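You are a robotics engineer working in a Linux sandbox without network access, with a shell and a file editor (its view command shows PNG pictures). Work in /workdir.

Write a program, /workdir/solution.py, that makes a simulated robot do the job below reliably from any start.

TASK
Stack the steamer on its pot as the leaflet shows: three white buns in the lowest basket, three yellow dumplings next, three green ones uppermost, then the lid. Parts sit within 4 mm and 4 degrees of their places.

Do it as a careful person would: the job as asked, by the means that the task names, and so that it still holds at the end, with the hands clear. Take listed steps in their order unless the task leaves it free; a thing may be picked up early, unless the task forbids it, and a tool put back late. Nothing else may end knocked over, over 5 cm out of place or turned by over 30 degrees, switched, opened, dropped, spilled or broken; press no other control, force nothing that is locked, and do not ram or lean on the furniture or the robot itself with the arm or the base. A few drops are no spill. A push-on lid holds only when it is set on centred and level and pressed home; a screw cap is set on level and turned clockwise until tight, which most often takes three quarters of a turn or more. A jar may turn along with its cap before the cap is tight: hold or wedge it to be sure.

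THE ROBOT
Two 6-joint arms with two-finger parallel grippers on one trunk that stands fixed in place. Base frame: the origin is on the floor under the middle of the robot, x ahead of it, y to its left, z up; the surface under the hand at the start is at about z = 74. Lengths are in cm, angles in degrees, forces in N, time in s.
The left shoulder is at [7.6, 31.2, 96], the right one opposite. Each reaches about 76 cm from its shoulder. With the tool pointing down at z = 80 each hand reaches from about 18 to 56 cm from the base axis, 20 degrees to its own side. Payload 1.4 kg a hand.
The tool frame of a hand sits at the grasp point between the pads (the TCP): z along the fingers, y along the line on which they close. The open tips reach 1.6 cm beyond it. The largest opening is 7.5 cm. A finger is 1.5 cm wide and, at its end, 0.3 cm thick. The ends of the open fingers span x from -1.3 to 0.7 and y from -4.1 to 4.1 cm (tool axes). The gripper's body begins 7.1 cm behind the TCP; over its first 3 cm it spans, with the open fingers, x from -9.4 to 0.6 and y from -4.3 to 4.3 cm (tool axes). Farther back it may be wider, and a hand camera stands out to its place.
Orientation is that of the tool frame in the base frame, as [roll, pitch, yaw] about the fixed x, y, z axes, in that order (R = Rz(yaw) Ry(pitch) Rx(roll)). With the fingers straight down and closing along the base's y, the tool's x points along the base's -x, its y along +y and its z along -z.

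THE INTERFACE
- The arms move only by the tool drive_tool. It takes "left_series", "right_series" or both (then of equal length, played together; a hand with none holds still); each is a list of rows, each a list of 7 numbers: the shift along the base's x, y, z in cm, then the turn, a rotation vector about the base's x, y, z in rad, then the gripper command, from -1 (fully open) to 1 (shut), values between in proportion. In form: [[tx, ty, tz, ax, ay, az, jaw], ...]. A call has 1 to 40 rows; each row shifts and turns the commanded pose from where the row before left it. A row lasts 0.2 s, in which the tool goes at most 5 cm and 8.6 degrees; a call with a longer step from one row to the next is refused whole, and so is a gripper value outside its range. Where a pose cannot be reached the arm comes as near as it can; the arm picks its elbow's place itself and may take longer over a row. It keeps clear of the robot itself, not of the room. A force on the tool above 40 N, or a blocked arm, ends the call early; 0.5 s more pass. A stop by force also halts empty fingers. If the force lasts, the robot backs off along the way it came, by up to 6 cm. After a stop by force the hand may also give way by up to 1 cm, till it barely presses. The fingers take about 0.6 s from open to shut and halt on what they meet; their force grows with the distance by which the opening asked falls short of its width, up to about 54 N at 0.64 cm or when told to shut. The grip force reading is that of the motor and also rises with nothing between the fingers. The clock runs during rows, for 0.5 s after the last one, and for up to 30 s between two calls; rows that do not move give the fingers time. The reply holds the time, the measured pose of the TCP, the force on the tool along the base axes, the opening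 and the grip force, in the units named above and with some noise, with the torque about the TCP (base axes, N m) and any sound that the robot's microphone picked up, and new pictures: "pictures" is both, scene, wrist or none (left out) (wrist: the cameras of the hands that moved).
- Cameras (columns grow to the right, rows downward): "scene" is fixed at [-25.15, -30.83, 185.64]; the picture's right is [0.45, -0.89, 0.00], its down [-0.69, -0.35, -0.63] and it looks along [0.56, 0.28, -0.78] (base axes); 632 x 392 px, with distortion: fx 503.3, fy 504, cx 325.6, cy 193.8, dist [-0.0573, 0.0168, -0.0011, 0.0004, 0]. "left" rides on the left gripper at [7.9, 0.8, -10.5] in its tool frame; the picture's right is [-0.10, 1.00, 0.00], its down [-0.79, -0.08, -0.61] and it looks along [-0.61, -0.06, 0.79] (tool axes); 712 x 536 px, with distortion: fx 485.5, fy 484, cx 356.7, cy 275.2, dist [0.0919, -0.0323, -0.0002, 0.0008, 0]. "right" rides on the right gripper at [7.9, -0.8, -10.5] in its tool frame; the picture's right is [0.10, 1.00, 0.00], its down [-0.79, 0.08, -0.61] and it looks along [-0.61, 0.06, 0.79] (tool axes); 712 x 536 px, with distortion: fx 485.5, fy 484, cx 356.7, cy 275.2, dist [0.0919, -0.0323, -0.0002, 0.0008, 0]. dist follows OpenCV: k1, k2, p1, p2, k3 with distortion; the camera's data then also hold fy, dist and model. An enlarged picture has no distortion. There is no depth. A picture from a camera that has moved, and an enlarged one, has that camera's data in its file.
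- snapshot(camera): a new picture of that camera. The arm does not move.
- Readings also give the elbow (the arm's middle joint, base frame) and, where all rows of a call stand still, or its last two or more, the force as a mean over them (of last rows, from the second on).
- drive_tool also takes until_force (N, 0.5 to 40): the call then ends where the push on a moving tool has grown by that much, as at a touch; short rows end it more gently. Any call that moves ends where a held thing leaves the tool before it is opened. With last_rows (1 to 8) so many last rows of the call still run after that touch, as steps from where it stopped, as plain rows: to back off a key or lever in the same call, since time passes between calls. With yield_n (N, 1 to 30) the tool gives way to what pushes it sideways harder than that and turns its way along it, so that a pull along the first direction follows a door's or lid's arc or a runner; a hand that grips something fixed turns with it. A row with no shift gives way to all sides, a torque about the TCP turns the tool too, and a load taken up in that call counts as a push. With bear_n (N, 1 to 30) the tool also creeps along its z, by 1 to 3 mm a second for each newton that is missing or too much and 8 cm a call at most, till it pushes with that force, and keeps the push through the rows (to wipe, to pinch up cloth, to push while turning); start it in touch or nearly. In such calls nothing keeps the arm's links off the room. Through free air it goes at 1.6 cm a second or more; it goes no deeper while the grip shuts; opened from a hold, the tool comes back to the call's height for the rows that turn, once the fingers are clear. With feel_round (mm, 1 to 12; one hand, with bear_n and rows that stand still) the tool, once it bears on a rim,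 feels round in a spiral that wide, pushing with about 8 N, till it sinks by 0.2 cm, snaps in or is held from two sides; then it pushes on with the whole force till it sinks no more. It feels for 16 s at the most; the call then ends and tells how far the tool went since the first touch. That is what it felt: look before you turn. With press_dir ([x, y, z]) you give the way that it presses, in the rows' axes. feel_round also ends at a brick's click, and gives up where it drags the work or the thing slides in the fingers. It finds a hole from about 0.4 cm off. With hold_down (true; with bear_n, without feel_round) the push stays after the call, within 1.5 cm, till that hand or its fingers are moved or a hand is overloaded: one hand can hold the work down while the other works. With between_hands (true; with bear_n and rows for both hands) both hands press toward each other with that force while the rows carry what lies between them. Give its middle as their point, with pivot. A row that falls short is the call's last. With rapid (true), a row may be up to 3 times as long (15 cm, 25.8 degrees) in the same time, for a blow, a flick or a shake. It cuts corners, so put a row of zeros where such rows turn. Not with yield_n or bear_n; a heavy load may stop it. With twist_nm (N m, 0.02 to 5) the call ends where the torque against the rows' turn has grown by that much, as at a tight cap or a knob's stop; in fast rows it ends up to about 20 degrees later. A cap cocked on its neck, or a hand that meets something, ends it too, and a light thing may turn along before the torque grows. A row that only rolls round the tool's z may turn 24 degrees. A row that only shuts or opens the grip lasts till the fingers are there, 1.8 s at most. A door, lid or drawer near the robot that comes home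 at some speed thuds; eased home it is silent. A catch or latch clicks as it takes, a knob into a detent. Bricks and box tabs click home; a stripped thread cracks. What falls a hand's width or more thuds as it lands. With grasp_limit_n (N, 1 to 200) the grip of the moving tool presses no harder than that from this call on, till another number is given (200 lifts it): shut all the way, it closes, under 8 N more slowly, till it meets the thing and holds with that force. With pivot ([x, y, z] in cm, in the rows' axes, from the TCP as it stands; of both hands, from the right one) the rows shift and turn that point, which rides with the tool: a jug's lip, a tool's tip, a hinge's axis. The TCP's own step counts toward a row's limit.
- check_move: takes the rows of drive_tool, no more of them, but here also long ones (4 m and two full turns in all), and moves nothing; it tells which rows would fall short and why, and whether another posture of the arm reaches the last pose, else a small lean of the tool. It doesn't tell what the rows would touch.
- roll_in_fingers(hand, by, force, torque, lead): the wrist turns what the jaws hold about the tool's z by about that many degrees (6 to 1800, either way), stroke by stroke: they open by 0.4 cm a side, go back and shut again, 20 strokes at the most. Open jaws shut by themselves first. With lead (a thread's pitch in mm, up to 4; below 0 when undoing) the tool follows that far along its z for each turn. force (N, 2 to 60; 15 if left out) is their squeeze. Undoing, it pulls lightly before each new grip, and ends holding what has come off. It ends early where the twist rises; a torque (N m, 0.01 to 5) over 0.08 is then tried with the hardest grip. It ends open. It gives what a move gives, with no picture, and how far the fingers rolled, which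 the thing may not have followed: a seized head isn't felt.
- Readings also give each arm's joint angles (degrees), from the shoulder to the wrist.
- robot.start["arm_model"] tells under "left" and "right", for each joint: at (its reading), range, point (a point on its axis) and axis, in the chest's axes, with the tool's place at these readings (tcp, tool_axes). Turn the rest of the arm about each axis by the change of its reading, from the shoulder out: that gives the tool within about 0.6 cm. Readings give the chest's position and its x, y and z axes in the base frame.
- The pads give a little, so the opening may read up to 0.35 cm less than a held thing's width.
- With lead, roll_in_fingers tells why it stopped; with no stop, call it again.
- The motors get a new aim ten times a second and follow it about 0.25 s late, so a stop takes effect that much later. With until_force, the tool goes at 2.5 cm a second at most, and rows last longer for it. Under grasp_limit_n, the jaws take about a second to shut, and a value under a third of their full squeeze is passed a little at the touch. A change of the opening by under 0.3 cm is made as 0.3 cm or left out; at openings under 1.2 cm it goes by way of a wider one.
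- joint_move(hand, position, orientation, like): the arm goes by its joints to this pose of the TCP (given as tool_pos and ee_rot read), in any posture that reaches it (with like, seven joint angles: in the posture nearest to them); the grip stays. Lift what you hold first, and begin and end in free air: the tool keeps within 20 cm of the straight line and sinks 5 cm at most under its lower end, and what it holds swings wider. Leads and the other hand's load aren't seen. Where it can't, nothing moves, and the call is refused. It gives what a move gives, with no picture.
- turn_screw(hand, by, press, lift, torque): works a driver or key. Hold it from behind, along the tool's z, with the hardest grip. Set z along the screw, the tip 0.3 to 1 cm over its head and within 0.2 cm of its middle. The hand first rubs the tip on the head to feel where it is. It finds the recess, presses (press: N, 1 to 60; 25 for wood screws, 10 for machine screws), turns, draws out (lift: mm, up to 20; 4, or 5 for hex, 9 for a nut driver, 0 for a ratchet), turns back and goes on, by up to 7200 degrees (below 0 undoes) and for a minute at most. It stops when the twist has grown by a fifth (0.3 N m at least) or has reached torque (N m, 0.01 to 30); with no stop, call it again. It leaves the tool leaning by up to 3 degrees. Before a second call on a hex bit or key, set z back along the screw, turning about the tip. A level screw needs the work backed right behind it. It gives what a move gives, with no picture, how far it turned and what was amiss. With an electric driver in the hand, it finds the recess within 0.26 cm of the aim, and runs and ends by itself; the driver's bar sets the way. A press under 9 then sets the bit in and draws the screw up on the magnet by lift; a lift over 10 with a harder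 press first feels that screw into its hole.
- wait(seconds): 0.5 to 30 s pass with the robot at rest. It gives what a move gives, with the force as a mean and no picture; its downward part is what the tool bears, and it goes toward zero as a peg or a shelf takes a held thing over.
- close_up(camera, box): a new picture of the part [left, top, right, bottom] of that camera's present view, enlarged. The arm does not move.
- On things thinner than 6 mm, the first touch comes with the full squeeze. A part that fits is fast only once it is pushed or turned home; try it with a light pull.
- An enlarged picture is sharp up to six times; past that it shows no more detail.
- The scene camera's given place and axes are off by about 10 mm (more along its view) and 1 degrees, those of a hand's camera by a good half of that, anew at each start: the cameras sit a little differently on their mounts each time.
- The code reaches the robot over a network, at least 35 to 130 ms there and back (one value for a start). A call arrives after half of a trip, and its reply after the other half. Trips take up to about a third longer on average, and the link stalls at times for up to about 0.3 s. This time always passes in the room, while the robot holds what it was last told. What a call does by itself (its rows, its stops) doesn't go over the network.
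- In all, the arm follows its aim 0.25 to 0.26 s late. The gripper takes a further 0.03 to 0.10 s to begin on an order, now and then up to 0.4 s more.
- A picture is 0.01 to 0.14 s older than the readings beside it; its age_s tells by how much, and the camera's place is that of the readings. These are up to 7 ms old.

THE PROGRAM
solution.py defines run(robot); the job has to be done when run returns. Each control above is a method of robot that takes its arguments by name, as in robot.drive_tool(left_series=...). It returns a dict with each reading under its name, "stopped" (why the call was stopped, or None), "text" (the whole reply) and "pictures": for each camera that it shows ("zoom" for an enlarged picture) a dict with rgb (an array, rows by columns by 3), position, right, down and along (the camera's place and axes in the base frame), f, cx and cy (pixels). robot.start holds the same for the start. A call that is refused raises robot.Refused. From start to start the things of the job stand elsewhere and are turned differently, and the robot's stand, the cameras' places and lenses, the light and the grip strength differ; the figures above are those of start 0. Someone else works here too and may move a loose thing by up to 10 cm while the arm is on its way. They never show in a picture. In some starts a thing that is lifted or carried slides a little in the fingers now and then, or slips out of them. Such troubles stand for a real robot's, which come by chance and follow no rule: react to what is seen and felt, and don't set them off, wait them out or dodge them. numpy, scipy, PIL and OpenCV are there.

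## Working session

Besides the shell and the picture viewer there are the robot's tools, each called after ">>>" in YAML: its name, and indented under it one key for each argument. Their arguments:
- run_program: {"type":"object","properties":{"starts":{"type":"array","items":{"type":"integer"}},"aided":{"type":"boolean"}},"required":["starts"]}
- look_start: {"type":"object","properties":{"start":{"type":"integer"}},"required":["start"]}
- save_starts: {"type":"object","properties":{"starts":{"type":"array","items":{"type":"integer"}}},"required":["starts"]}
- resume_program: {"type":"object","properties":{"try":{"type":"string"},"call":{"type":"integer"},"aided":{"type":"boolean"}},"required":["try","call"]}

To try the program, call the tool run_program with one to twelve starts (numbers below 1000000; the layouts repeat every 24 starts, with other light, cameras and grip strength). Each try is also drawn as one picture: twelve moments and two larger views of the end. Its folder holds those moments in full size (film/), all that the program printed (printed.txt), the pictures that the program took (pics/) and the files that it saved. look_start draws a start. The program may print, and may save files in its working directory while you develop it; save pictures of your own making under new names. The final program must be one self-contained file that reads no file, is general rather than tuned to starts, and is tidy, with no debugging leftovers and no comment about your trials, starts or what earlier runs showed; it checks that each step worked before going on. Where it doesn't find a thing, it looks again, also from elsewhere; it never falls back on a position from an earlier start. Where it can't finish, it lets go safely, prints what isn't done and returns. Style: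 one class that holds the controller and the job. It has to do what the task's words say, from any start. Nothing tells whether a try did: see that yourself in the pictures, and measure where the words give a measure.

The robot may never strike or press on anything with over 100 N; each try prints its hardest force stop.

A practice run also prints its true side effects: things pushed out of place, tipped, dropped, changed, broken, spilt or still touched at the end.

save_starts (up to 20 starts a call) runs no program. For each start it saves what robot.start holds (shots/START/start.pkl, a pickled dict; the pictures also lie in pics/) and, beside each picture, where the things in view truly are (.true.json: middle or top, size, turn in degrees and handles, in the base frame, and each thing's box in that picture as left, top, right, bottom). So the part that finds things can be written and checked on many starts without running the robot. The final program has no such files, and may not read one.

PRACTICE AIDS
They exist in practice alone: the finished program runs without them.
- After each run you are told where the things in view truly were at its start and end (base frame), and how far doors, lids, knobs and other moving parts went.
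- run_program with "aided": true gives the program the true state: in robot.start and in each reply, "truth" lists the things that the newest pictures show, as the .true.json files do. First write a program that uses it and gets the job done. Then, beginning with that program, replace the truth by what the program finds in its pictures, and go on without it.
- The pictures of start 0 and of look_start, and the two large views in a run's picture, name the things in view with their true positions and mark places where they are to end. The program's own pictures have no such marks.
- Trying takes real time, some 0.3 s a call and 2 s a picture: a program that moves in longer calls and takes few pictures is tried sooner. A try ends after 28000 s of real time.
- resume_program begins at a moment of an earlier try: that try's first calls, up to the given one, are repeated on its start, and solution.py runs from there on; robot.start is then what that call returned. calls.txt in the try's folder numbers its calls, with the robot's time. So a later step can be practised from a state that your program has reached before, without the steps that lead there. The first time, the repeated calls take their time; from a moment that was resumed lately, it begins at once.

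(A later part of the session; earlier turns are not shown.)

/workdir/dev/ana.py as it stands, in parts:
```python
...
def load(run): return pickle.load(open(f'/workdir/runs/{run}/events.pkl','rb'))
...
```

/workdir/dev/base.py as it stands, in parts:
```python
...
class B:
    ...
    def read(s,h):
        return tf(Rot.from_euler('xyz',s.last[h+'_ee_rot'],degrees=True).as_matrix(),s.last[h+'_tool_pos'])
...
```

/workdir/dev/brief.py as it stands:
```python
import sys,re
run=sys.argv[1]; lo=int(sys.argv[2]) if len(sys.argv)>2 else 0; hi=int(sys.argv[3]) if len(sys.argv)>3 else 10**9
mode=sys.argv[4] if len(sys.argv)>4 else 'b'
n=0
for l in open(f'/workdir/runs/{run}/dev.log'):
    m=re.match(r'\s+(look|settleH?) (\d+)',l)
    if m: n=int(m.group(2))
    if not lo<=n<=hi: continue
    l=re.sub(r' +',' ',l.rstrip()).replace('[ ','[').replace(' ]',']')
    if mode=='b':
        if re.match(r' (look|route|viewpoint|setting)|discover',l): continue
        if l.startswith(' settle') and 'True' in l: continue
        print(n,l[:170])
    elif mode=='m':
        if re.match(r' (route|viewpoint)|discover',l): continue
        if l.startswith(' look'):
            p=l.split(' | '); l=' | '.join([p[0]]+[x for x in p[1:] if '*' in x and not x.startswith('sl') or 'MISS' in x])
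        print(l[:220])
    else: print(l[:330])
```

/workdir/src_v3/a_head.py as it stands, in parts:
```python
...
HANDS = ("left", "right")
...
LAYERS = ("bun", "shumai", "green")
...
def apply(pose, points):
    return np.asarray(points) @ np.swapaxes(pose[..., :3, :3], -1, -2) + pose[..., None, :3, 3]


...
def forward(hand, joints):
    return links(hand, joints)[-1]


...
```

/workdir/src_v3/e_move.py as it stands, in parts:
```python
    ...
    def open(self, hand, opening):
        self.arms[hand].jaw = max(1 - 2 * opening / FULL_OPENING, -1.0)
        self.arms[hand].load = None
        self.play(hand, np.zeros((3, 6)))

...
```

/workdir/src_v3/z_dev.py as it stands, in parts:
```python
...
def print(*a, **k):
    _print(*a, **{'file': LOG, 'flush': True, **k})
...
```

>>> resume_program:
  try: "025_start0"
  call: 134
  aided: true

```text
start 0: the program ran to its end; ended at 265 s after 71 calls; force stops 0; side effects: none; picture: runs/026_start0/film.png
truly, at the start (base frame, cm): steamer pot middle [63.3, 3.9, 77.0], turned -135.0 degrees; steamer basket middle [71.9, 37.6, 76.9], turned -135.0 degrees; pork bun middle [60.1, 21.7, 76.9], turned -96.0 degrees; pork bun middle [41.0, 12.0, 76.9], turned 104.0 degrees; pork bun middle [54.2, 16.0, 76.9], turned -16.0 degrees; steamer basket middle [80.5, 16.2, 76.9], turned -124.0 degrees; shumai dumpling middle [35.1, 6.3, 76.8], turned -176.0 degrees; shumai dumpling middle [58.8, 29.0, 76.8], turned -136.0 degrees; shumai dumpling middle [48.2, 10.3, 76.8], turned 64.0 degrees; steamer basket middle [46.4, -15.9, 76.9], turned -70.0 degrees; cabbage dumpling middle [52.8, 23.3, 76.8], turned -56.0 degrees; cabbage dumpling middle [42.3, 4.7, 76.8], turned 144.0 degrees; cabbage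 dumpling middle [46.9, 17.6, 76.8], turned 24.0 degrees; steamer lid middle [27.6, -7.6, 76.9], turned -133.0 degrees; dumpling board middle [49.1, 15.4, 74.6], turned -136.0 degrees
truly, at the end (base frame, cm): steamer pot middle [63.3, 3.9, 77.0], turned -135.0 degrees; steamer basket middle [71.9, 37.6, 76.9], turned -135.0 degrees; pork bun middle [60.1, 21.7, 76.9], turned -96.0 degrees; pork bun middle [41.0, 12.0, 76.9], turned 104.0 degrees; pork bun middle [54.2, 16.0, 76.9], turned -16.0 degrees; steamer basket middle [80.5, 16.2, 76.9], turned -124.0 degrees; shumai dumpling middle [35.1, 6.3, 76.8], turned -176.0 degrees; shumai dumpling middle [58.7, 29.1, 76.8], turned -136.0 degrees; shumai dumpling middle [48.2, 10.3, 76.8], turned 64.0 degrees; steamer basket middle [46.4, -15.9, 76.9], turned -70.0 degrees; cabbage dumpling middle [52.8, 23.3, 76.8], turned -56.0 degrees; cabbage dumpling middle [42.3, 4.7, 76.8], turned 144.0 degrees; cabbage dumpling middle [46.9, 17.6, 76.8], turned 24.0 degrees; steamer lid middle [27.6, -7.6, 76.9], turned -133.0 degrees; dumpling board middle [49.1, 15.4, 74.6], turned -136.0 degrees; knurled nut middle [20.5, -48.8, 74.7], turned -135.0 degrees
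4.09/0.0|4.09/0.1(1.0)  
3.41/0.8|3.41/0.0(1.9)!  3.41/0.7|3.41/0.1(1.1)  3.41/0.8|3.41/0.1(1.2)  4.11/0.1|4.09/0.2(1.3)  4.11/0.1|4.09/0.0(1.1)  
3.26/1.5|3.41/0.1(1.5)!  3.26/1.1|3.41/0.0(1.1)  3.26/1.2|3.41/0.0(1.1)  4.16/0.0|4.09/0.1(1.4)  4.16/0.0|4.09/0.1(1.1)  
3.39/0.5|3.41/0.1(1.5)!  3.39/0.8|3.41/0.2(1.1)  3.39/0.7|3.41/0.2(1.2)  4.18/0.0|4.09/0.1(1.3)  4.18/0.0|4.09/0.1(1.1)  
3.39/0.7|3.41/0.0(1.7)!  3.39/0.4|3.41/0.0(1.1)  3.39/1.3|3.41/0.0(1.1)  4.18/0.2|4.09/0.0(0.9)  4.18/0.0|4.09/0.0(1.1)  
3.41/1.0|3.41/0.0(1.7)!  3.41/0.7|3.41/0.0(1.2)  3.41/0.4|3.41/0.1(1.1)  4.11/0.1|4.09/0.1(1.3)  4.11/0.1|4.09/0.0(1.1)  
3.43/0.1|3.41/0.1(1.6)!  3.43/0.1|3.41/0.1(1.2)  3.43/0.0|3.41/0.0(1.1)  4.14/0.0|4.09/0.1(0.8)  4.14/0.1|4.09/0.1(1.1)  
3.43/0.1|3.41/0.1(1.4)  3.43/0.1|3.41/0.0(1.1)  3.43/0.0|3.41/0.0(1.1)  4.14/0.0|4.09/0.0(1.3)  4.14/0.0|4.09/0.1(1.1)  
3.43/0.0|3.41/0.1(1.4)  3.43/0.0|3.41/0.1(1.1)  3.43/0.1|3.41/0.1(1.1)  4.14/0.0|4.09/0.0(1.4)  4.14/0.0|4.09/0.0(1.1)  
3.43/0.0|3.41/0.0(0.8)  3.43/0.0|3.41/0.1(1.1)  3.43/0.0|3.41/0.1(1.2)  4.14/0.0|4.09/0.1(1.3)  4.14/0.1|4.09/0.1(1.2)  
3.43/0.0|3.41/0.0(1.3)  3.43/0.1|3.41/0.1(1.1)  3.43/0.1|3.41/0.1(1.1)  4.14/0.1|4.09/0.1(1.3)  4.14/0.2|4.09/0.1(1.1)  
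3.43/0.0|3.41/0.0(1.4)  3.43/0.0|3.41/0.1(1.1)  3.43/0.1|3.41/0.0(1.2)  4.14/0.1|4.09/0.0(1.3)  4.14/0.1|4.09/0.0(1.1)  
3.43/0.1|3.41/0.0(1.4)  3.43/0.1|3.41/0.0(1.1)  3.43/0.2|3.41/0.0(1.1)  4.14/0.0|4.09/0.1(1.3)  4.14/0.0|4.09/0.0(1.2)  
3.43/0.0|3.41/0.1(1.3)  3.43/0.1|3.41/0.1(1.1)  3.43/0.1|3.41/0.0(1.1)  4.14/0.0|4.09/0.1(1.3)  4.14/0.1|4.09/0.0(1.2)  
3.43/0.0|3.41/0.1(1.3)  3.43/0.1|3.41/0.0(1.1)  3.43/0.0|3.41/0.2(1.1)  4.14/0.0|4.09/0.2(0.9)  4.14/0.0|4.09/0.0(1.1)
```

```bash
cd /workdir/dev; python brief.py 020_start0 246 290 f | cut -c1-260; sed -n '259,272p' ../runs/020_start0/calls.txt; python - <<'EOF'
from ana import *
start,EV=load('020_start0')
for e in EV:
    if 258<=e[1]<=280:
        if e[0]=='truth': print(e[1],e[2],[np.array(t[1:]) for t in e[3] if t[0]=='shumai' and t[1]>55])
        if e[0]=='feel': print(e[1],e[2],e[3]['left'])
M=pickle.load(open('../runs/020_start0/moves.pkl','rb'))
exec(open('../src/a_head.py').read())
for m in M:
    if 258<=m['n']<=272: print(m['n'],m['hand'],forward(m['hand'],m['q0'])[:3,3],forward(m['hand'],m['path'])[:,:3,3].ravel(),forward(m['hand'],m['q'])[:3,3])
A=[e for e in EV if e[0]=='op' and e[2]=='assume' and 264<=e[1]<=270]
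for e in A: print(e[1],forward('left',e[3][0]['left'][1]['joints'])[:3,3])
EOF
```

```text
 look 246 r t431 1 | ba 0.86/2 e[0.04 0.07 0.] tl0/0 | sl 0.5 sh0.88 n10245 est 0.6
reviewed basket [0.2 0.04 0.19 0.06] [2]
plan shumai [58.3 29.9 75.2] left 1.86 6.0 tilt 54.0 incline 0.0 lean 0.0 heads 18.0 -20.0
 viewpoint r merit -2.0 heading 55 slant 22.0 span 29 roll 0.0
 route r -9 0 0 ends [5.8 4.] least 2.9
 route l -9 7 0 ends [4.4 2.] least 1.9
 look 253 l t448 1 | sh 0.96/3 e[-0.36 0. -0.01] tl0/0
 settle 254 True 1 [-0.3 0.19 -0.24 0.32 0.37 -0.07] -> [-0.12 0.16 -0.12 0.27 -0.21 -0.12]
 look 257 l t453 1 | sh 0.93/5 e[-0.36 -0. -0.01] tl0/0
 settleH 258 True 1 [0.45 -0.01 0. -0.19 -0.12 -0.05] -> [-0.03 -0.06 0. 0.6 1.24 0.36]
 settle 259 True 1 [-0.4 -0.02 -1.05 0.69 2.45 0.38] -> [0.07 -0.04 0.04 0.64 0.87 0.41]
closed shumai 3.08 [0.18 -0.15 0.15 0.28 0.66 0.04]
 look 265 l t463 1 | sh* 0.80/2 e[-0.33 -0. 0.04] tl0/0
 setting merit 1.20 [0. 0. 0.1 0. 0. -84.] held [1.79 0.04 2.06 19.88 -124.27 -9.65]
 route l 0 0 0 ends [3.1 2.6] least 2.4
EVENT 268 stopped in row 28 (left hand): the held thing left the tool; the commanded pose is now the measured one []
SHORT 268 stopped in row 28 (left hand): the held thing left the tool; the commanded pose is now the measured one []
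the shumai slipped out of the left hand
 viewpoint l merit -1.1 heading -12 slant 60.0 span 29 roll -90.0
 route l -9 0 0 ends [2.9 4.2] least 2.9
 look 273 l t481 1 | ba 0.92/1 e[0.04 0.06 0.03] tl0/0 | sl 0.7 sh0.85 n9999 est 0.6
 viewpoint r merit -2.3 heading 41 slant 53.0 span 29 roll 120.0
 route r -9 0 0 ends [3.7 6.6] least 3.7
 look 277 r t489 1 | ba 0.85/2 e[0.04 0.04 0.03] tl0/0 | sl 0.3 sh0.87 n9091 est 0.6
 viewpoint l merit -2.3 heading -60 slant 53.0 span 29 roll 60.0
 route l -9 0 0 ends [7.4 5.4] least 5.4
 look 282 l t501 3 | ba 0.87/3 e[0.03 0. 0.05] tl0/0 | sl 0.4 sh0.87 n10278 est 0.5 | sl 0.6 sh0.81 n6509 est 0.8
 viewpoint l merit -0.6 heading -18 slant 60.0 span 29 roll 0.0
 route l -9 0 0 ends [5.8 9.] least 5.4
 look 286 l t508 5 |
 viewpoint r merit -0.6 heading 33 slant 60.0 span 29 roll 0.0
 route r -9 0 0 ends [6.6 5.5] least 4.0
 look 290 r t516 6 | sl 1.3 sh0.86 n2043 est 0.8
 viewpoint l merit -0.4 heading 0 slant 60.0 span 29 roll 30.0
 route l -9 0 0 ends [5.5 6.1] least 5.5
259 457.0 s drive_tool
260 458.6 s drive_tool
261 459.8 s drive_tool
262 460.6 s drive_tool
263 461.5 s drive_tool
264 462.6 s wait
265 462.7 s snapshot
266 465.9 s drive_tool
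267 466.2 s check_move
268 473.1 s drive_tool
269 474.0 s joint_move
270 474.3 s check_move
271 479.7 s drive_tool
272 480.8 s wait
258 drive_tool [array([  58.8,   29. ,   76.8, -136. ,    0. ])]
258 455.2 (5.96, 0.1, -3.1, -0.8, 3.9)
259 drive_tool [array([  58.8,   29. ,   76.8, -136. ,    0. ])]
259 457.0 (5.96, 0.0, -4.8, 1.3, 3.5)
260 drive_tool [array([  58.8,   29. ,   76.8, -136. ,    0. ])]
260 458.6 (4.11, 0.1, -4.0, 1.2, 3.4)
261 drive_tool [array([  58.7,   29.2,   76.8, -137. ,    0. ])]
261 459.8 (3.23, 10.4, -3.9, 0.7, 3.7)
262 drive_tool [array([  58.7,   29.2,   76.8, -137. ,    0. ])]
262 460.6 (3.08, 2.8, -4.9, 1.2, 3.6)
263 drive_tool [array([  58.7,   29.2,   76.8, -137. ,    0. ])]
263 461.5 (3.08, 3.5, -4.2, 0.5, 3.3)
264 wait [array([  58.7,   29.2,   76.8, -137. ,    0. ])]
264 462.6 (3.08, 3.1, -4.5, 0.9, 3.1)
265 snapshot [array([  58.7,   29.2,   76.8, -137. ,    0. ])]
266 drive_tool [array([  58.8,   29.2,   78.6, -137. ,   11. ])]
266 465.9 (2.6, 2.7, 7.7, 0.1, -5.2)
267 check_move [array([  58.8,   29.2,   78.6, -137. ,   11. ])]
268 drive_tool [array([  67.6,    1.8,   87.1, -136. ,   91. ])]
268 473.1 (0.0, 16.9, -0.2, 0.4, 1.5)
269 joint_move [array([  67.7,    1.9,   87.1, -136. ,   91. ])]
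269 474.0 (0.0, 16.7, -0.6, -0.1, 0.2)
270 check_move [array([  67.7,    1.9,   87.1, -136. ,   91. ])]
271 drive_tool [array([  67.7,    1.9,   87.1, -136. ,   91. ])]
271 479.7 (0.0, 16.8, -0.9, -1.1, -4.8)
272 wait [array([  67.7,    1.9,   87.1, -136. ,   91. ])]
272 480.8 (0.0, 17.1, -0.7, -0.5, -3.8)
273 snapshot [array([  67.7,    1.9,   87.1, -136. ,   91. ])]
274 check_move [array([  67.7,    1.9,   87.1, -136. ,   91. ])]
275 drive_tool [array([  67.7,    1.9,   87.1, -136. ,   91. ])]
275 488.2 (0.0, 16.7, -0.4, -1.0, -3.7)
276 wait [array([  67.7,    1.9,   87.1, -136. ,   91. ])]
276 489.4 (0.0, 17.1, 0.1, -1.3, -3.9)
277 snapshot [array([  67.7,    1.9,   87.1, -136. ,   91. ])]
278 check_move [array([  67.7,    1.9,   87.1, -136. ,   91. ])]
279 drive_tool [array([  67.7,    1.9,   87.1, -136. ,   91. ])]
279 498.6 (0.0, 16.6, 8.2, -3.5, 2.2)
280 drive_tool [array([  67.7,    1.9,   87.1, -136. ,   91. ])]
280 499.7 (0.0, 16.9, 6.9, -3.5, 0.3)
258 left [57.96 28.93 79.59] [58.37 28.91 79.63] [58.45 28.98 79.67]
259 left [58.45 28.98 79.67] [58.04 28.94 78.61] [57.91 28.78 78.51]
266 left [57.87 28.9  78.44] [57.84 28.93 81.95] [57.96 28.91 82.05]
271 left [65.33  2.14 95.95] [ 65.33   2.14  95.95  58.88   6.81 101.43  58.88   6.81 101.43] [ 58.89   6.81 101.68]
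264 [57.87 28.9  78.44]
266 [57.96 28.91 82.05]
268 [65.32  2.12 95.9 ]
269 [65.33  2.14 95.95]
```

```bash
cd /workdir/dev; cat > slips.py <<'EOF'
from ana import *
exec(open('../src/a_head.py').read())
for d in sorted(glob.glob(f'/workdir/runs/{sys.argv[1]}_*')):
    run=d.split('/')[-1]; start,EV=load(run)
    calls={int(l.split()[0]):l.split()[3] for l in open(d+'/calls.txt')}
    J={};T={};F={}
    for e in EV:
        if e[0]=='op' and e[2]=='assume': J.setdefault(e[1],{h:e[3][0][h][1]['joints'] for h in HANDS})
        if e[0]=='truth': T[e[1]]=e[3]
        if e[0]=='feel': F[e[1]]=e[3]
    ops=[e for e in EV if e[0]=='op' and e[2] in('take_up','hand_over','lose')]
    for a,b in zip(ops,ops[1:]+[('op',max(J),'end')]):
        if a[2]!='take_up': continue
        kind,place,hand=a[4][a[3][0][1]]; last=None
        for n in range(a[1],b[1]+1):
            if n in J and n in T:
                P=forward(hand,J[n][hand]); c=[t for t in T[n] if t[0]==kind]
                if not c: continue
                loc=apply(inv(P),[t[1:4] for t in c]); ref=last[0] if last else np.zeros(3)
                i=norm(loc-ref,axis=1).argmin()
                if last and norm(loc[i]-ref)>(7 if kind in LAYERS else 4) and F[n][hand][0]>.3: continue
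                w=F[n][hand][0]
                if last:
                    far=norm(P[:3,3]-last[2])
                    if norm(loc[i]-ref)>.35+.025*far or abs(w-last[1])>.2: print(run[9:],kind,'call',n,'+%d'%(n-a[1]),'moved %.1f'%far,'shift',loc[i]-ref,'w %.2f>%.2f'%(last[1],w),'z %.1f tilt %d'%(c[i][3],c[i][5]))
                last=loc[i],w,P[:3,3]
EOF
python slips.py 020
```

```text
0 bun call 143 +10 moved 1.0 shift [-0.03 -0.22 -0.31] w 4.05>4.05 z 88.1 tilt 4
0 bun call 180 +12 moved 4.9 shift [-0.32  0.39 -0.05] w 4.20>4.20 z 83.5 tilt 1
0 shumai call 266 +3 moved 3.6 shift [1.65 0.08 0.87] w 3.08>2.60 z 78.6 tilt 11
0 shumai call 268 +5 moved 31.0 shift [4.26 0.53 3.5 ] w 2.60>0.00 z 87.1 tilt 91
10 basket call 78 +19 moved 1.4 shift [ 0.28 -0.29  0.16] w 0.55>0.55 z 83.2 tilt 0
10 bun call 184 +5 moved 17.1 shift [0.7  0.64 0.06] w 4.11>4.11 z 89.7 tilt 6
10 basket call 221 +1 moved 3.2 shift [ 0.06 -0.4   0.21] w 0.63>0.63 z 81.9 tilt 18
10 shumai call 285 +13 moved 0.5 shift [ 0.18 -0.44 -0.06] w 2.96>2.96 z 87.9 tilt 1
10 shumai call 340 +3 moved 3.3 shift [0.25 0.05 0.54] w 3.44>3.00 z 79.5 tilt 7
11 basket call 67 +8 moved 1.2 shift [-0.21 -0.29 -0.21] w 0.63>0.63 z 85.6 tilt 5
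11 basket call 77 +18 moved 0.9 shift [0.33 0.02 0.2 ] w 0.63>0.63 z 82.9 tilt 1
11 bun call 154 +10 moved 0.5 shift [ 0.11 -0.35  0.05] w 3.74>3.74 z 88.4 tilt 5
11 bun call 185 +5 moved 19.8 shift [ 0.65  0.6  -0.11] w 4.09>4.09 z 91.5 tilt 6
11 basket call 229 +1 moved 3.5 shift [0.35 0.4  0.41] w 0.56>0.56 z 81.2 tilt 11
11 basket call 241 +13 moved 0.4 shift [ 0.29 -0.11 -0.24] w 0.56>0.56 z 88.6 tilt 1
11 lid call 615 +9 moved 0.5 shift [0.05 0.38 0.09] w 2.27>2.27 z 101.0 tilt 3
12 basket call 63 +3 moved 38.6 shift [-1.6   0.8   0.38] w 0.59>0.59 z 87.2 tilt 9
12 basket call 81 +21 moved 1.3 shift [0.44 0.04 0.15] w 0.59>0.59 z 83.2 tilt 1
12 bun call 124 +5 moved 24.9 shift [ 0.68  0.62 -0.53] w 4.02>4.02 z 89.0 tilt 6
12 bun call 163 +5 moved 16.5 shift [ 0.36  1.73 -0.79] w 3.73>3.73 z 87.7 tilt 6
12 bun call 170 +12 moved 0.3 shift [0.15 0.33 0.02] w 3.73>3.73 z 87.8 tilt 6
12 bun call 172 +14 moved 0.7 shift [ 0.31 -0.23 -0.17] w 3.73>3.73 z 84.0 tilt 3
12 bun call 176 +18 moved 0.8 shift [-0.18  0.33  0.13] w 3.73>3.73 z 82.2 tilt 2
12 bun call 200 +5 moved 22.5 shift [ 1.17  0.07 -0.09] w 3.90>3.90 z 88.9 tilt 6
12 bun call 207 +12 moved 5.2 shift [-0.32  0.35 -0.22] w 3.90>3.90 z 83.0 tilt 3
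12 basket call 245 +1 moved 3.6 shift [0.21 0.31 0.32] w 0.61>0.61 z 82.1 tilt 18
12 basket call 252 +8 moved 0.4 shift [ 0.13 -0.27 -0.24] w 0.61>0.61 z 91.4 tilt 5
12 shumai call 289 +3 moved 3.6 shift [0.21 0.37 0.3 ] w 3.14>3.14 z 80.0 tilt 3
12 shumai call 300 +14 moved 0.4 shift [-0.04 -0.36  0.07] w 3.14>3.14 z 87.9 tilt 1
12 shumai call 323 +5 moved 21.0 shift [ 1.31  0.17 -0.12] w 3.34>3.34 z 93.3 tilt 6
12 shumai call 358 +5 moved 22.4 shift [-0.32  0.78  0.56] w 3.30>3.30 z 95.0 tilt 10
12 shumai call 359 +6 moved 7.1 shift [0.28 0.5  0.39] w 3.30>3.30 z 93.6 tilt 6
12 shumai call 364 +11 moved 0.9 shift [-0.21 -0.05 -0.32] w 3.30>3.30 z 93.1 tilt 6
12 basket call 396 +1 moved 3.5 shift [0.08 0.15 0.52] w 0.62>0.62 z 80.5 tilt 4
12 basket call 398 +3 moved 34.2 shift [ 2.79 -1.63  0.3 ] w 0.62>0.62 z 96.4 tilt 6
12 green call 475 +3 moved 3.9 shift [0.35 0.29 0.3 ] w 3.47>3.47 z 80.2 tilt 4
12 green call 477 +5 moved 27.8 shift [-0.1  -0.81  1.53] w 3.47>3.47 z 98.8 tilt 7
12 green call 484 +12 moved 5.8 shift [-0.59 -0.46 -0.28] w 3.47>3.47 z 93.1 tilt 1
12 green call 485 +13 moved 0.5 shift [0.12 0.32 0.22] w 3.47>3.47 z 93.2 tilt 2
12 lid call 569 +3 moved 41.2 shift [ 2.88 -1.39  1.45] w 2.26>2.26 z 99.1 tilt 1
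12 lid call 570 +4 moved 0.5 shift [-1.56 -0.15 -0.35] w 2.26>2.26 z 100.7 tilt 3
12 lid call 580 +14 moved 0.3 shift [0.1  0.32 0.18] w 2.26>2.26 z 98.5 tilt 2
12 lid call 584 +18 moved 0.4 shift [ 0.01 -0.47 -0.02] w 2.26>2.26 z 98.5 tilt 2
12 lid call 592 +26 moved 0.4 shift [-0.05 -0.39 -0.  ] w 2.26>2.26 z 98.8 tilt 2
12 lid call 594 +28 moved 0.7 shift [-0.21  0.31  0.11] w 2.26>2.26 z 98.5 tilt 0
12 lid call 598 +32 moved 2.9 shift [-0.54 -0.11 -0.24] w 2.26>2.26 z 97.7 tilt 1
12 lid call 601 +35 moved 1.5 shift [0.54 0.07 0.15] w 2.26>2.26 z 98.6 tilt 2
12 lid call 604 +38 moved 0.4 shift [-0.21 -0.55  0.04] w 2.26>2.26 z 98.4 tilt 1
12 lid call 610 +44 moved 1.3 shift [ 0.36 -0.16  0.2 ] w 2.26>2.26 z 98.4 tilt 1
13 basket call 82 +27 moved 1.2 shift [ 0.25 -0.28  0.14] w 0.61>0.61 z 83.0 tilt 1
15 basket call 56 +1 moved 3.5 shift [0.19 0.32 0.23] w 0.64>0.64 z 80.2 tilt 3
15 basket call 231 +8 moved 0.1 shift [ 0.18 -0.31 -0.22] w 0.59>0.59 z 90.9 tilt 4
15 shumai call 356 +3 moved 3.7 shift [ 0.34 -0.11  0.78] w 3.25>2.63 z 79.7 tilt 2
15 basket call 417 +10 moved 0.7 shift [-0.13  0.35  0.15] w 0.56>0.56 z 95.6 tilt 6
15 basket call 422 +15 moved 1.3 shift [-0.29  0.29  0.02] w 0.56>0.56 z 92.5 tilt 1
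15 basket call 439 +32 moved 1.7 shift [0.21 0.   0.38] w 0.56>0.53 z 93.5 tilt 3
15 basket call 442 +35 moved 0.4 shift [-0.09 -0.23 -0.27] w 0.53>0.53 z 93.5 tilt 2
15 green call 489 +10 moved 0.5 shift [ 0.09 -0.35 -0.09] w 3.36>3.36 z 98.3 tilt 6
15 lid call 596 +8 moved 1.2 shift [-0.02 -0.36 -0.18] w 2.27>2.27 z 100.5 tilt 5
16 basket call 58 +1 moved 3.6 shift [ 0.26 -0.44  0.39] w 0.60>0.60 z 80.3 tilt 3
16 bun call 150 +12 moved 0.2 shift [ 0.06 -0.35 -0.03] w 3.88>3.88 z 88.4 tilt 5
16 bun call 154 +16 moved 0.6 shift [ 0.06 -0.5  -0.01] w 3.88>3.88 z 83.8 tilt 3
16 basket call 217 +1 moved 3.3 shift [0.32 0.31 0.25] w 0.62>0.62 z 81.9 tilt 19
16 shumai call 266 +5 moved 33.2 shift [ 1.07  0.53 -0.04] w 3.15>3.15 z 93.1 tilt 6
16 shumai call 275 +14 moved 0.4 shift [ 0.05 -0.41  0.11] w 3.15>3.15 z 88.0 tilt 1
16 shumai call 338 +3 moved 3.2 shift [1.65 0.63 2.75] w 3.33>0.00 z 76.8 tilt 0
16 basket call 419 +10 moved 0.6 shift [-0.13  0.45 -0.24] w 0.55>0.55 z 95.4 tilt 5
16 basket call 433 +24 moved 1.2 shift [ 0.25 -0.11  0.31] w 0.55>0.55 z 93.1 tilt 1
16 green call 478 +12 moved 0.4 shift [ 0.22 -0.41  0.02] w 3.40>3.40 z 92.8 tilt 1
16 green call 504 +5 moved 15.5 shift [0.66 0.15 0.58] w 3.65>3.65 z 94.2 tilt 13
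16 green call 542 +5 moved 27.3 shift [ 0.78 -0.11 -0.7 ] w 3.60>3.60 z 101.4 tilt 11
17 bun call 154 +12 moved 0.8 shift [ 0.29 -0.31  0.14] w 4.05>4.05 z 87.9 tilt 5
17 bun call 190 +11 moved 0.5 shift [ 0.18 -0.38 -0.13] w 3.98>3.98 z 89.0 tilt 9
17 basket call 238 +1 moved 3.5 shift [ 0.04 -0.38  0.32] w 0.62>0.62 z 82.2 tilt 18
17 basket call 240 +3 moved 24.8 shift [-0.1   0.91 -0.4 ] w 0.62>0.62 z 91.4 tilt 5
17 shumai call 291 +10 moved 1.2 shift [-0.3   0.17 -0.16] w 3.17>3.17 z 93.1 tilt 6
17 green call 498 +10 moved 0.8 shift [ 0.08 -0.42 -0.07] w 3.43>3.43 z 97.7 tilt 5
17 lid call 608 +14 moved 0.3 shift [ 0.14 -0.35  0.06] w 2.29>2.29 z 98.5 tilt 1
18 bun call 133 +3 moved 3.5 shift [0.08 0.36 0.31] w 4.06>4.06 z 80.1 tilt 3
18 bun call 135 +5 moved 22.9 shift [-0.57 -0.51  0.85] w 4.06>4.06 z 88.2 tilt 6
18 bun call 142 +12 moved 0.9 shift [ 0.02 -0.45  0.12] w 4.06>4.06 z 88.8 tilt 6
18 bun call 178 +13 moved 0.7 shift [ 0.26 -0.29  0.01] w 4.06>4.06 z 84.0 tilt 2
18 basket call 380 +3 moved 24.1 shift [ 0.12 -1.17  0.7 ] w 0.55>0.55 z 96.4 tilt 4
18 basket call 386 +9 moved 2.8 shift [-0.14  0.25 -0.32] w 0.55>0.55 z 93.7 tilt 1
18 basket call 393 +16 moved 1.9 shift [0.38 0.1  0.19] w 0.55>0.55 z 93.8 tilt 3
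18 basket call 398 +21 moved 24.2 shift [-0.77  1.16 -1.09] w 0.55>0.55 z 81.0 tilt 2
18 basket call 422 +3 moved 23.4 shift [ 0.33 -1.21  0.63] w 0.62>0.62 z 96.2 tilt 4
18 basket call 427 +8 moved 0.4 shift [ 0.23  0.32 -0.12] w 0.62>0.62 z 96.3 tilt 4
18 green call 501 +3 moved 3.8 shift [0.49 0.04 0.05] w 3.39>3.39 z 80.2 tilt 3
18 green call 505 +7 moved 27.2 shift [ 0.69  1.32 -0.72] w 3.39>3.39 z 98.1 tilt 6
19 basket call 57 +1 moved 3.4 shift [ 0.28 -0.26  0.26] w 0.69>0.69 z 80.1 tilt 3
19 bun call 188 +15 moved 0.4 shift [ 0.19 -0.31 -0.07] w 4.06>4.06 z 84.7 tilt 4
19 basket call 222 +1 moved 3.4 shift [-0.04  0.37  0.28] w 0.66>0.66 z 82.3 tilt 20
19 basket call 233 +12 moved 0.3 shift [ 0.2  -0.36 -0.1 ] w 0.66>0.66 z 88.5 tilt 2
19 shumai call 352 +13 moved 0.5 shift [ 0.24 -0.4  -0.08] w 3.30>3.30 z 93.2 tilt 6
19 basket call 395 +14 moved 0.4 shift [-0.17 -0.34  0.21] w 0.58>0.58 z 93.6 tilt 2
19 green call 436 +10 moved 0.7 shift [ 0.01 -0.48  0.02] w 3.46>3.46 z 97.9 tilt 5
6 basket call 64 +8 moved 0.8 shift [ 0.19 -0.25 -0.25] w 0.65>0.65 z 86.6 tilt 4
6 basket call 217 +1 moved 3.3 shift [-0.01  0.38  0.22] w 0.68>0.68 z 81.3 tilt 11
6 basket call 387 +20 moved 2.2 shift [0.35 0.21 0.12] w 0.62>0.62 z 94.1 tilt 2
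6 green call 433 +14 moved 0.4 shift [-0.06  0.41  0.12] w 3.46>3.46 z 93.0 tilt 2
6 green call 463 +11 moved 0.7 shift [0.04 0.35 0.16] w 3.46>3.46 z 92.9 tilt 2
6 green call 469 +17 moved 0.3 shift [-0.15  0.33 -0.05] w 3.46>3.46 z 92.7 tilt 2
8 basket call 68 +8 moved 0.5 shift [ 0.14 -0.27 -0.27] w 0.61>0.61 z 86.1 tilt 4
8 basket call 73 +13 moved 0.3 shift [-0.11  0.24  0.28] w 0.61>0.61 z 84.1 tilt 3
8 bun call 142 +5 moved 24.6 shift [ 0.3   0.76 -0.67] w 3.82>3.82 z 88.5 tilt 5
8 basket call 227 +14 moved 0.4 shift [-0.24  0.28  0.3 ] w 0.59>0.59 z 88.6 tilt 2
8 shumai call 375 +3 moved 3.3 shift [1.68 0.05 2.85] w 3.33>1.03 z 76.8 tilt 0
8 shumai call 376 +4 moved 0.0 shift [ 0.01 -0.01  0.01] w 1.03>0.00 z 76.8 tilt 0
8 basket call 446 +3 moved 22.3 shift [ 0.12 -0.73  0.64] w 0.56>0.56 z 96.7 tilt 7
8 green call 586 +10 moved 0.4 shift [ 0.09 -0.36  0.12] w 3.73>3.73 z 98.5 tilt 7
```

```bash
cd /workdir/dev; python brief.py 020_start8 355 400 f | cut -c1-200; python brief.py 020_start16 320 345 f | cut -c1-200; cat tile.py; ls ../runs/020_start8/v3[67]* ../runs/020_start16/v3[23]* ../runs/020_start15/v35* ../runs/020_start0/v2[56]*
```

```text
 look 359 l t626 3 | gr 0.88/1 e[-0.04 0.09 -0.06] tl0/0 | sh 1.00/1 e[0.02 0.14 -0.03] tl0/0
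 settle 360 True 1 [0.41 -0.06 -0.07 -0.49 -0.15 0.08] -> [0.2 0.06 -0.13 -0.27 0.31 0.03]
 look 363 l t630 3 | gr 0.93/3 e[-0.04 0.09 -0.06] tl0/0 | sh 0.90/6 e[0.02 0.14 -0.03] tl0/0
 settleH 366 True 3 [0.41 -0.45 0. -0.24 -0.3 -0.01] -> [-0.11 0.09 0. 0.48 1.09 -0.24]
 settle 368 True 2 [-0.46 0.27 -0.81 1.03 2.25 -0.23] -> [-0.07 -0.11 -0.12 -0.66 1.42 -0.11]
closed shumai 3.33 [-0.04 -0.12 -0.11 -0.8 1.41 -0.08]
 look 374 l t644 3 | gr 0.93/3 e[-0.04 0.09 -0.06] tl0/0 | sh* 1.00/3 e[-0.02 0.14 -0.02] tl1/0
EVENT 375 stopped in row 8 (left hand): the held thing left the tool; the commanded pose is now the measured one []
SHORT 375 stopped in row 8 (left hand): the held thing left the tool; the commanded pose is now the measured one []
the shumai slipped out of the left hand
 viewpoint l merit -0.5 heading -48 slant 60.0 span 29 roll 0.0
 route l -9 0 0 ends [4.6 8.9] least 4.6
 look 380 l t652 4 | ba 0.87/6 e[-0.03 -0.1 0.] tl0/0
 viewpoint r merit -1.0 heading 87 slant 60.0 span 29 roll 120.0
 route r -9 0 0 ends [7.4 5.] least 5.0
 look 384 r t660 3 |
discover shumai [36.3 7.55 75.2] 0.76 2 0
 look 380 l t660 5 | ba 0.86/1 e[-0.02 -0.11 0.01] tl0/0
 look 384 r t660 4 |
plan shumai [36.1 7.6 75.2] left 0.81 6.0 tilt 36.0 incline -9.0 lean 0.0 heads -144.0 -21.0
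 viewpoint r merit -2.0 heading 67 slant 22.0 span 29 roll 0.0
 route r -9 0 0 ends [4.8 7.5] least 4.8
 route l -9 0 0 ends [9.1 1.7] least 1.7
 look 391 l t679 2 | sh 1.00/1 e[-0.12 0.24 -0.02] tl0/0
 settle 392 True 1 [0.28 0.12 0.09 0.28 -0.03 0.16] -> [0.15 0.06 0.03 0.39 0.13 -0.03]
 look 395 l t683 3 | gr 1.00/1 e[-0.03 0.13 -0.06] tl0/0 | sh 1.00/4 e[-0.11 0.21 -0.02] tl0/0
 settleH 396 True 1 [0.24 -0.17 0. 0.09 0.02 -0.09] -> [0.05 -0.06 0. 0.39 0.55 -0.07]
 settle 397 True 1 [-0.3 0.13 -0.8 0.98 1.67 -0.06] -> [-0.09 0.02 0.07 0.55 0.84 -0.06]
closed shumai 3.24 [-0.09 0.01 0.22 0.48 0.7 -0.06]
 look 324 l t581 2 | sh 1.00/6 e[-0.13 0. -0.03] tl0/0
 settle 324 True 0 [0.22 0.01 0.23 -0.26 0.08 0.13] -> [0.22 0.01 0.23 -0.26 0.08 0.13]
 look 327 l t584 3 | gr 0.91/2 e[-0.14 -0.03 -0.05] tl0/0 | sh 0.97/5 e[-0.12 0. -0.03] tl0/0
 settleH 329 True 2 [0.51 -0.24 0. -0.3 -0.61 -0.13] -> [0.13 -0.04 0. 0.23 0.3 -0.11]
 settle 332 True 3 [-0.17 0.14 -0.71 0.8 1.31 -0.09] -> [0.04 -0.02 -0.02 0.24 0.57 -0.04]
closed shumai 3.33 [0.04 -0.1 -0.02 0. 0.57 -0.]
 look 337 l t596 3 | gr 1.00/2 e[-0.14 -0.04 -0.06] tl0/0 | sh* 0.86/3 e[-0.07 -0.05 0.01] tl1/0
EVENT 338 stopped in row 8 (left hand): the held thing left the tool; the commanded pose is now the measured one []
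SHORT 338 stopped in row 8 (left hand): the held thing left the tool; the commanded pose is now the measured one []
the shumai slipped out of the left hand
 viewpoint l merit -0.7 heading -40 slant 60.0 span 29 roll 0.0
 route l -9 0 0 ends [4.4 6.1] least 4.4
 look 343 l t607 4 | sl 0.2 sh0.87 n1698 est 0.0
 viewpoint r merit -1.3 heading 89 slant 60.0 span 25 roll 90.0
 route r -9 0 0 ends [6.1 3.1] least 3.1
 look 343 l t616 5 | sl 0.2 sh0.87 n1702 est 0.0
import sys, cv2, numpy as np
def tile(ims, cols, scale=1.0):
    ims=[cv2.resize(i,None,fx=scale,fy=scale,interpolation=cv2.INTER_AREA) if scale!=1 else i for i in ims]
    H=max(i.shape[0] for i in ims);W=max(i.shape[1] for i in ims)
    ims=[cv2.copyMakeBorder(i,0,H-i.shape[0],0,W-i.shape[1],0) for i in ims]
    while len(ims)%cols: ims.append(ims[0]*0)
    return np.vstack([np.hstack(ims[k:k+cols]) for k in range(0,len(ims),cols)])
if __name__=='__main__':
    out=sys.argv[1]; cols=int(sys.argv[2]); sc=float(sys.argv[3])
    ims=[]
    for f in sys.argv[4:]:
        i=cv2.imread(f); cv2.putText(i,f.split('/')[-1][:-4],(5,22),0,0.7,(0,255,255),2); ims.append(i)
    cv2.imwrite(out,tile(ims,cols,sc))
../runs/020_start0/v253.jpg
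../runs/020_start0/v257.jpg
../runs/020_start0/v265.jpg
../runs/020_start15/v355.jpg
../runs/020_start16/v324.jpg
../runs/020_start16/v327.jpg
../runs/020_start16/v337.jpg
../runs/020_start8/v363.jpg
../runs/020_start8/v374.jpg
```

```bash
cd /workdir/dev; python tile.py t.png 2 0.8 ../runs/020_start8/v374.jpg ../runs/020_start16/v337.jpg ../runs/020_start15/v355.jpg ../runs/020_start0/v265.jpg
```

```text
(no output)
```

View /workdir/dev/t.png

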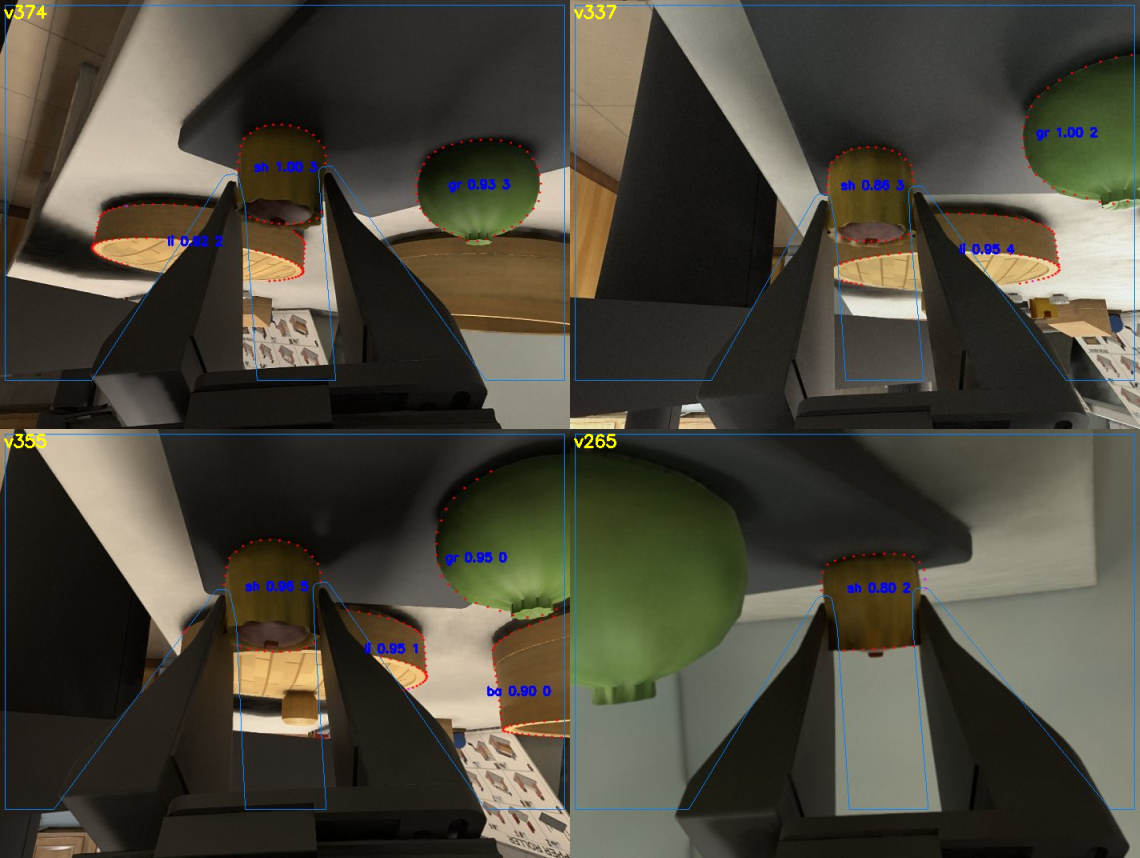

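```bash
cd /workdir; cat > solution.py <<'EOF'
import numpy as np
def run(robot):
    J=lambda w: max(1-2*w/7.5,-1)
    def show(r):
        t=r['clock']-show.t; show.t=r['clock']
        c=[x for x in r.get('truth',[]) if 'shumai' in x['name'] and x['centre'][1]>25]
        print('%.2f/%.1f(%.1f)%s'%(r['left_gripper_width'],r['left_grip_force'],t,'!' if r['stopped'] else ''),'dz%.2f'%(r['left_tool_pos'][2]-c[0]['centre'][2]) if c else '', 't%d'%c[0]['tilt'] if c else '',end='  ')
        return r
    show.t=robot.start['clock']
    def go(w,zs=(0,),**k):
        return show(robot.drive_tool(left_series=[[0,0,z,0,0,0,J(w)] for z in zs],**k))
    robot.snapshot(camera='left')
    print(robot.start['left_tool_pos'])
    for i in range(24):
        go(4.15,grasp_limit_n=200); go(0,grasp_limit_n=1); go(0); 
        up=[.3,.5,.7,.8,.8,.7,.5,.3,0]
        r=go(0,up)
        if r['stopped']: break
        r=go(0,[-z for z in up]); print()
EOF
```

```text
(no output)
```

>>> resume_program:
  try: "025_start0"
  call: 134
  aided: true

```text
start 0: the program ran to its end; ended at 425 s after 121 calls; force stops 0; side effects: st shumai1 is still touched; picture: runs/027_start0/film.png
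truly, at the start (base frame, cm): steamer pot middle [63.3, 3.9, 77.0], turned -135.0 degrees; steamer basket middle [71.9, 37.6, 76.9], turned -135.0 degrees; pork bun middle [60.1, 21.7, 76.9], turned -96.0 degrees; pork bun middle [41.0, 12.0, 76.9], turned 104.0 degrees; pork bun middle [54.2, 16.0, 76.9], turned -16.0 degrees; steamer basket middle [80.5, 16.2, 76.9], turned -124.0 degrees; shumai dumpling middle [35.1, 6.3, 76.8], turned -176.0 degrees; shumai dumpling middle [58.8, 29.0, 76.8], turned -136.0 degrees; shumai dumpling middle [48.2, 10.3, 76.8], turned 64.0 degrees; steamer basket middle [46.4, -15.9, 76.9], turned -70.0 degrees; cabbage dumpling middle [52.8, 23.3, 76.8], turned -56.0 degrees; cabbage dumpling middle [42.3, 4.7, 76.8], turned 144.0 degrees; cabbage dumpling middle [46.9, 17.6, 76.8], turned 24.0 degrees; steamer lid middle [27.6, -7.6, 76.9], turned -133.0 degrees; dumpling board middle [49.1, 15.4, 74.6], turned -136.0 degrees
truly, at the end (base frame, cm): steamer pot middle [63.3, 3.9, 77.0], turned -135.0 degrees; steamer basket middle [71.9, 37.6, 76.9], turned -135.0 degrees; pork bun middle [60.1, 21.7, 76.9], turned -96.0 degrees; pork bun middle [41.0, 12.0, 76.9], turned 104.0 degrees; pork bun middle [54.2, 16.0, 76.9], turned -16.0 degrees; steamer basket middle [80.5, 16.2, 76.9], turned -124.0 degrees; shumai dumpling middle [35.1, 6.3, 76.8], turned -176.0 degrees; shumai dumpling middle [60.9, 29.5, 76.8], turned -138.0 degrees; shumai dumpling middle [48.2, 10.3, 76.8], turned 64.0 degrees; steamer basket middle [46.4, -15.9, 76.9], turned -70.0 degrees; cabbage dumpling middle [52.8, 23.3, 76.8], turned -56.0 degrees; cabbage dumpling middle [42.3, 4.7, 76.8], turned 144.0 degrees; cabbage dumpling middle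 [46.9, 17.6, 76.8], turned 24.0 degrees; steamer lid middle [27.6, -7.6, 76.9], turned -133.0 degrees; dumpling board middle [49.1, 15.4, 74.6], turned -136.0 degrees; knurled nut middle [20.5, -48.8, 74.7], turned -135.0 degrees
86 t0  0.00/7.1(2.4) dz4.79 t0  0.00/6.7(2.5) dz3.76 t0  
4.20/0.1(1.4) dz3.86 t0  0.00/0.0(3.0) dz3.86 t0  0.00/0.0(0.9) dz3.86 t0  0.00/0.0(2.4) dz4.85 t0  0.00/0.1(2.4) dz3.76 t0  
4.18/0.0(1.1) dz3.73 t0  0.00/0.2(3.2) dz3.75 t0  0.00/0.1(0.8) dz3.75 t0  0.00/0.1(2.5) dz4.85 t0  0.00/0.0(2.4) dz3.74 t0  
4.18/0.1(1.7) dz3.85 t0  0.00/0.0(3.0) dz3.85 t0  0.00/0.1(0.8) dz3.85 t0  0.00/0.0(2.4) dz4.96 t0  0.00/0.1(2.5) dz3.75 t0  
4.20/0.1(1.0) dz3.70 t0  0.00/10.8(3.2) dz3.75 t0  0.00/10.6(0.8) dz3.75 t0  0.00/10.7(2.5) dz4.74 t0  0.00/10.8(2.4) dz3.75 t0  
4.18/0.0(1.6) dz3.85 t0  0.00/15.4(3.2) dz3.85 t0  0.00/15.3(0.9) dz3.85 t0  0.00/15.3(2.4) dz4.74 t0  0.00/16.0(2.4) dz3.78 t0  
4.18/0.0(1.3) dz3.66 t0  0.00/0.2(3.2) dz3.77 t0  0.00/0.1(0.8) dz3.77 t0  0.00/0.1(2.4) dz5.05 t0  0.00/0.0(2.4) dz3.74 t0  
4.16/0.0(1.5) dz3.85 t0  0.00/20.1(3.2) dz3.85 t0  0.00/20.1(0.8) dz3.85 t0  0.00/20.0(2.5) dz4.66 t0  0.00/20.5(2.4) dz3.76 t0  
4.18/0.1(1.4) dz3.83 t0  0.00/17.6(3.2) dz3.83 t0  0.00/16.3(0.9) dz3.83 t0  0.00/16.7(2.4) dz4.84 t0  0.00/16.6(2.4) dz3.75 t0  
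4.18/0.1(1.7) dz3.84 t0  0.00/0.0(3.0) dz3.84 t0  0.00/0.0(0.8) dz3.84 t0  0.00/0.0(2.4) dz5.07 t0  0.00/0.2(2.5) dz3.78 t0  
4.18/0.0(1.4) dz3.88 t0  0.00/12.8(3.2) dz3.87 t0  0.00/12.9(0.9) dz3.87 t0  0.00/12.6(2.4) dz4.78 t0  0.00/12.6(2.4) dz3.73 t0  
4.18/0.0(1.7) dz3.84 t0  0.00/16.3(3.2) dz3.84 t0  0.00/16.2(0.8) dz3.84 t0  0.00/15.9(2.4) dz4.92 t0  0.00/16.4(2.4) dz3.74 t0  
4.18/0.0(1.5) dz3.84 t0  0.00/12.7(3.2) dz3.84 t0  0.00/12.6(0.8) dz3.84 t0  0.00/12.2(2.5) dz5.09 t0  0.00/11.9(2.4) dz3.74 t0  
4.11/0.0(1.5) dz3.86 t0  0.00/29.3(3.2) dz3.85 t0  0.00/28.3(0.8) dz3.85 t0  0.00/28.7(2.4) dz4.90 t0  0.00/28.9(2.5) dz3.75 t0  
4.18/0.1(1.0) dz3.74 t0  0.00/0.0(3.2) dz3.76 t0  0.00/0.1(0.8) dz3.76 t0  0.00/0.0(2.5) dz4.70 t0  0.00/0.0(2.4) dz3.74 t0  
4.09/0.1(1.5) dz3.84 t0  0.00/32.1(3.0) dz3.84 t0  0.00/32.0(0.8) dz3.84 t0  0.00/31.5(2.7) dz4.93 t0  0.00/32.5(2.4) dz3.70 t0  
4.14/0.1(1.6) dz3.80 t0  0.00/25.0(3.2) dz3.80 t0  0.00/24.6(0.9) dz3.80 t0  0.00/25.3(2.4) dz4.78 t0  0.00/24.8(2.4) dz3.70 t0  
4.16/0.0(1.7) dz3.82 t0  0.00/0.5(3.2) dz3.81 t0  0.00/0.8(0.8) dz3.81 t0  0.00/0.4(2.4) dz4.69 t0  0.00/0.4(2.4) dz3.66 t0  
4.11/0.1(1.5) dz3.76 t0  0.00/27.6(3.2) dz3.76 t0  0.00/27.1(0.8) dz3.76 t0  0.00/27.2(2.5) dz4.83 t0  0.00/27.5(2.4) dz3.66 t0  
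4.18/0.0(1.6) dz3.74 t0  0.00/17.4(3.2) dz3.73 t0  0.00/16.8(0.9) dz3.73 t0  0.00/17.2(2.4) dz4.82 t0  0.00/17.6(2.5) dz3.63 t0
```

```bash
cd /workdir; head -7 runs/027_start0/printed.txt
```

```text
[58.45, 29.24, 78.71]
4.09/0.1(1.2) dz1.93 t0  3.41/1.0(1.2) dz1.93 t0  3.41/0.7(0.8) dz1.93 t0  3.41/1.2(2.4) dz2.00 t2  3.41/0.9(2.5) dz1.86 t1  
4.11/0.3(1.2) dz3.60 t0  0.00/6.6(3.0) dz3.75 t0  0.00/6.6(0.9) dz3.75 t0  0.00/6.7(2.4) dz4.99 t0  0.00/5.9(2.4) dz3.74 t0  
4.14/0.0(1.7) dz3.84 t0  0.00/25.5(3.2) dz3.84 t0  0.00/25.7(0.8) dz3.84 t0  0.00/25.3(2.4) dz4.77 t0  0.00/25.8(2.5) dz3.76 t0  
4.16/0.0(1.6) dz3.83 t0  0.00/21.5(3.3) dz3.83 t0  0.00/21.4(0.8) dz3.83 t0  0.00/21.2(2.4) dz4.78 t0  0.00/21.6(2.4) dz3.74 t0  
4.11/0.1(1.5) dz3.86 t0  0.00/7.1(3.2) dz3.86 t0  0.00/7.3(0.8) dz3.86 t0  0.00/7.1(2.4) dz4.79 t0  0.00/6.7(2.5) dz3.76 t0  
4.20/0.1(1.4) dz3.86 t0  0.00/0.0(3.0) dz3.86 t0  0.00/0.0(0.9) dz3.86 t0  0.00/0.0(2.4) dz4.85 t0  0.00/0.1(2.4) dz3.76 t0  
```

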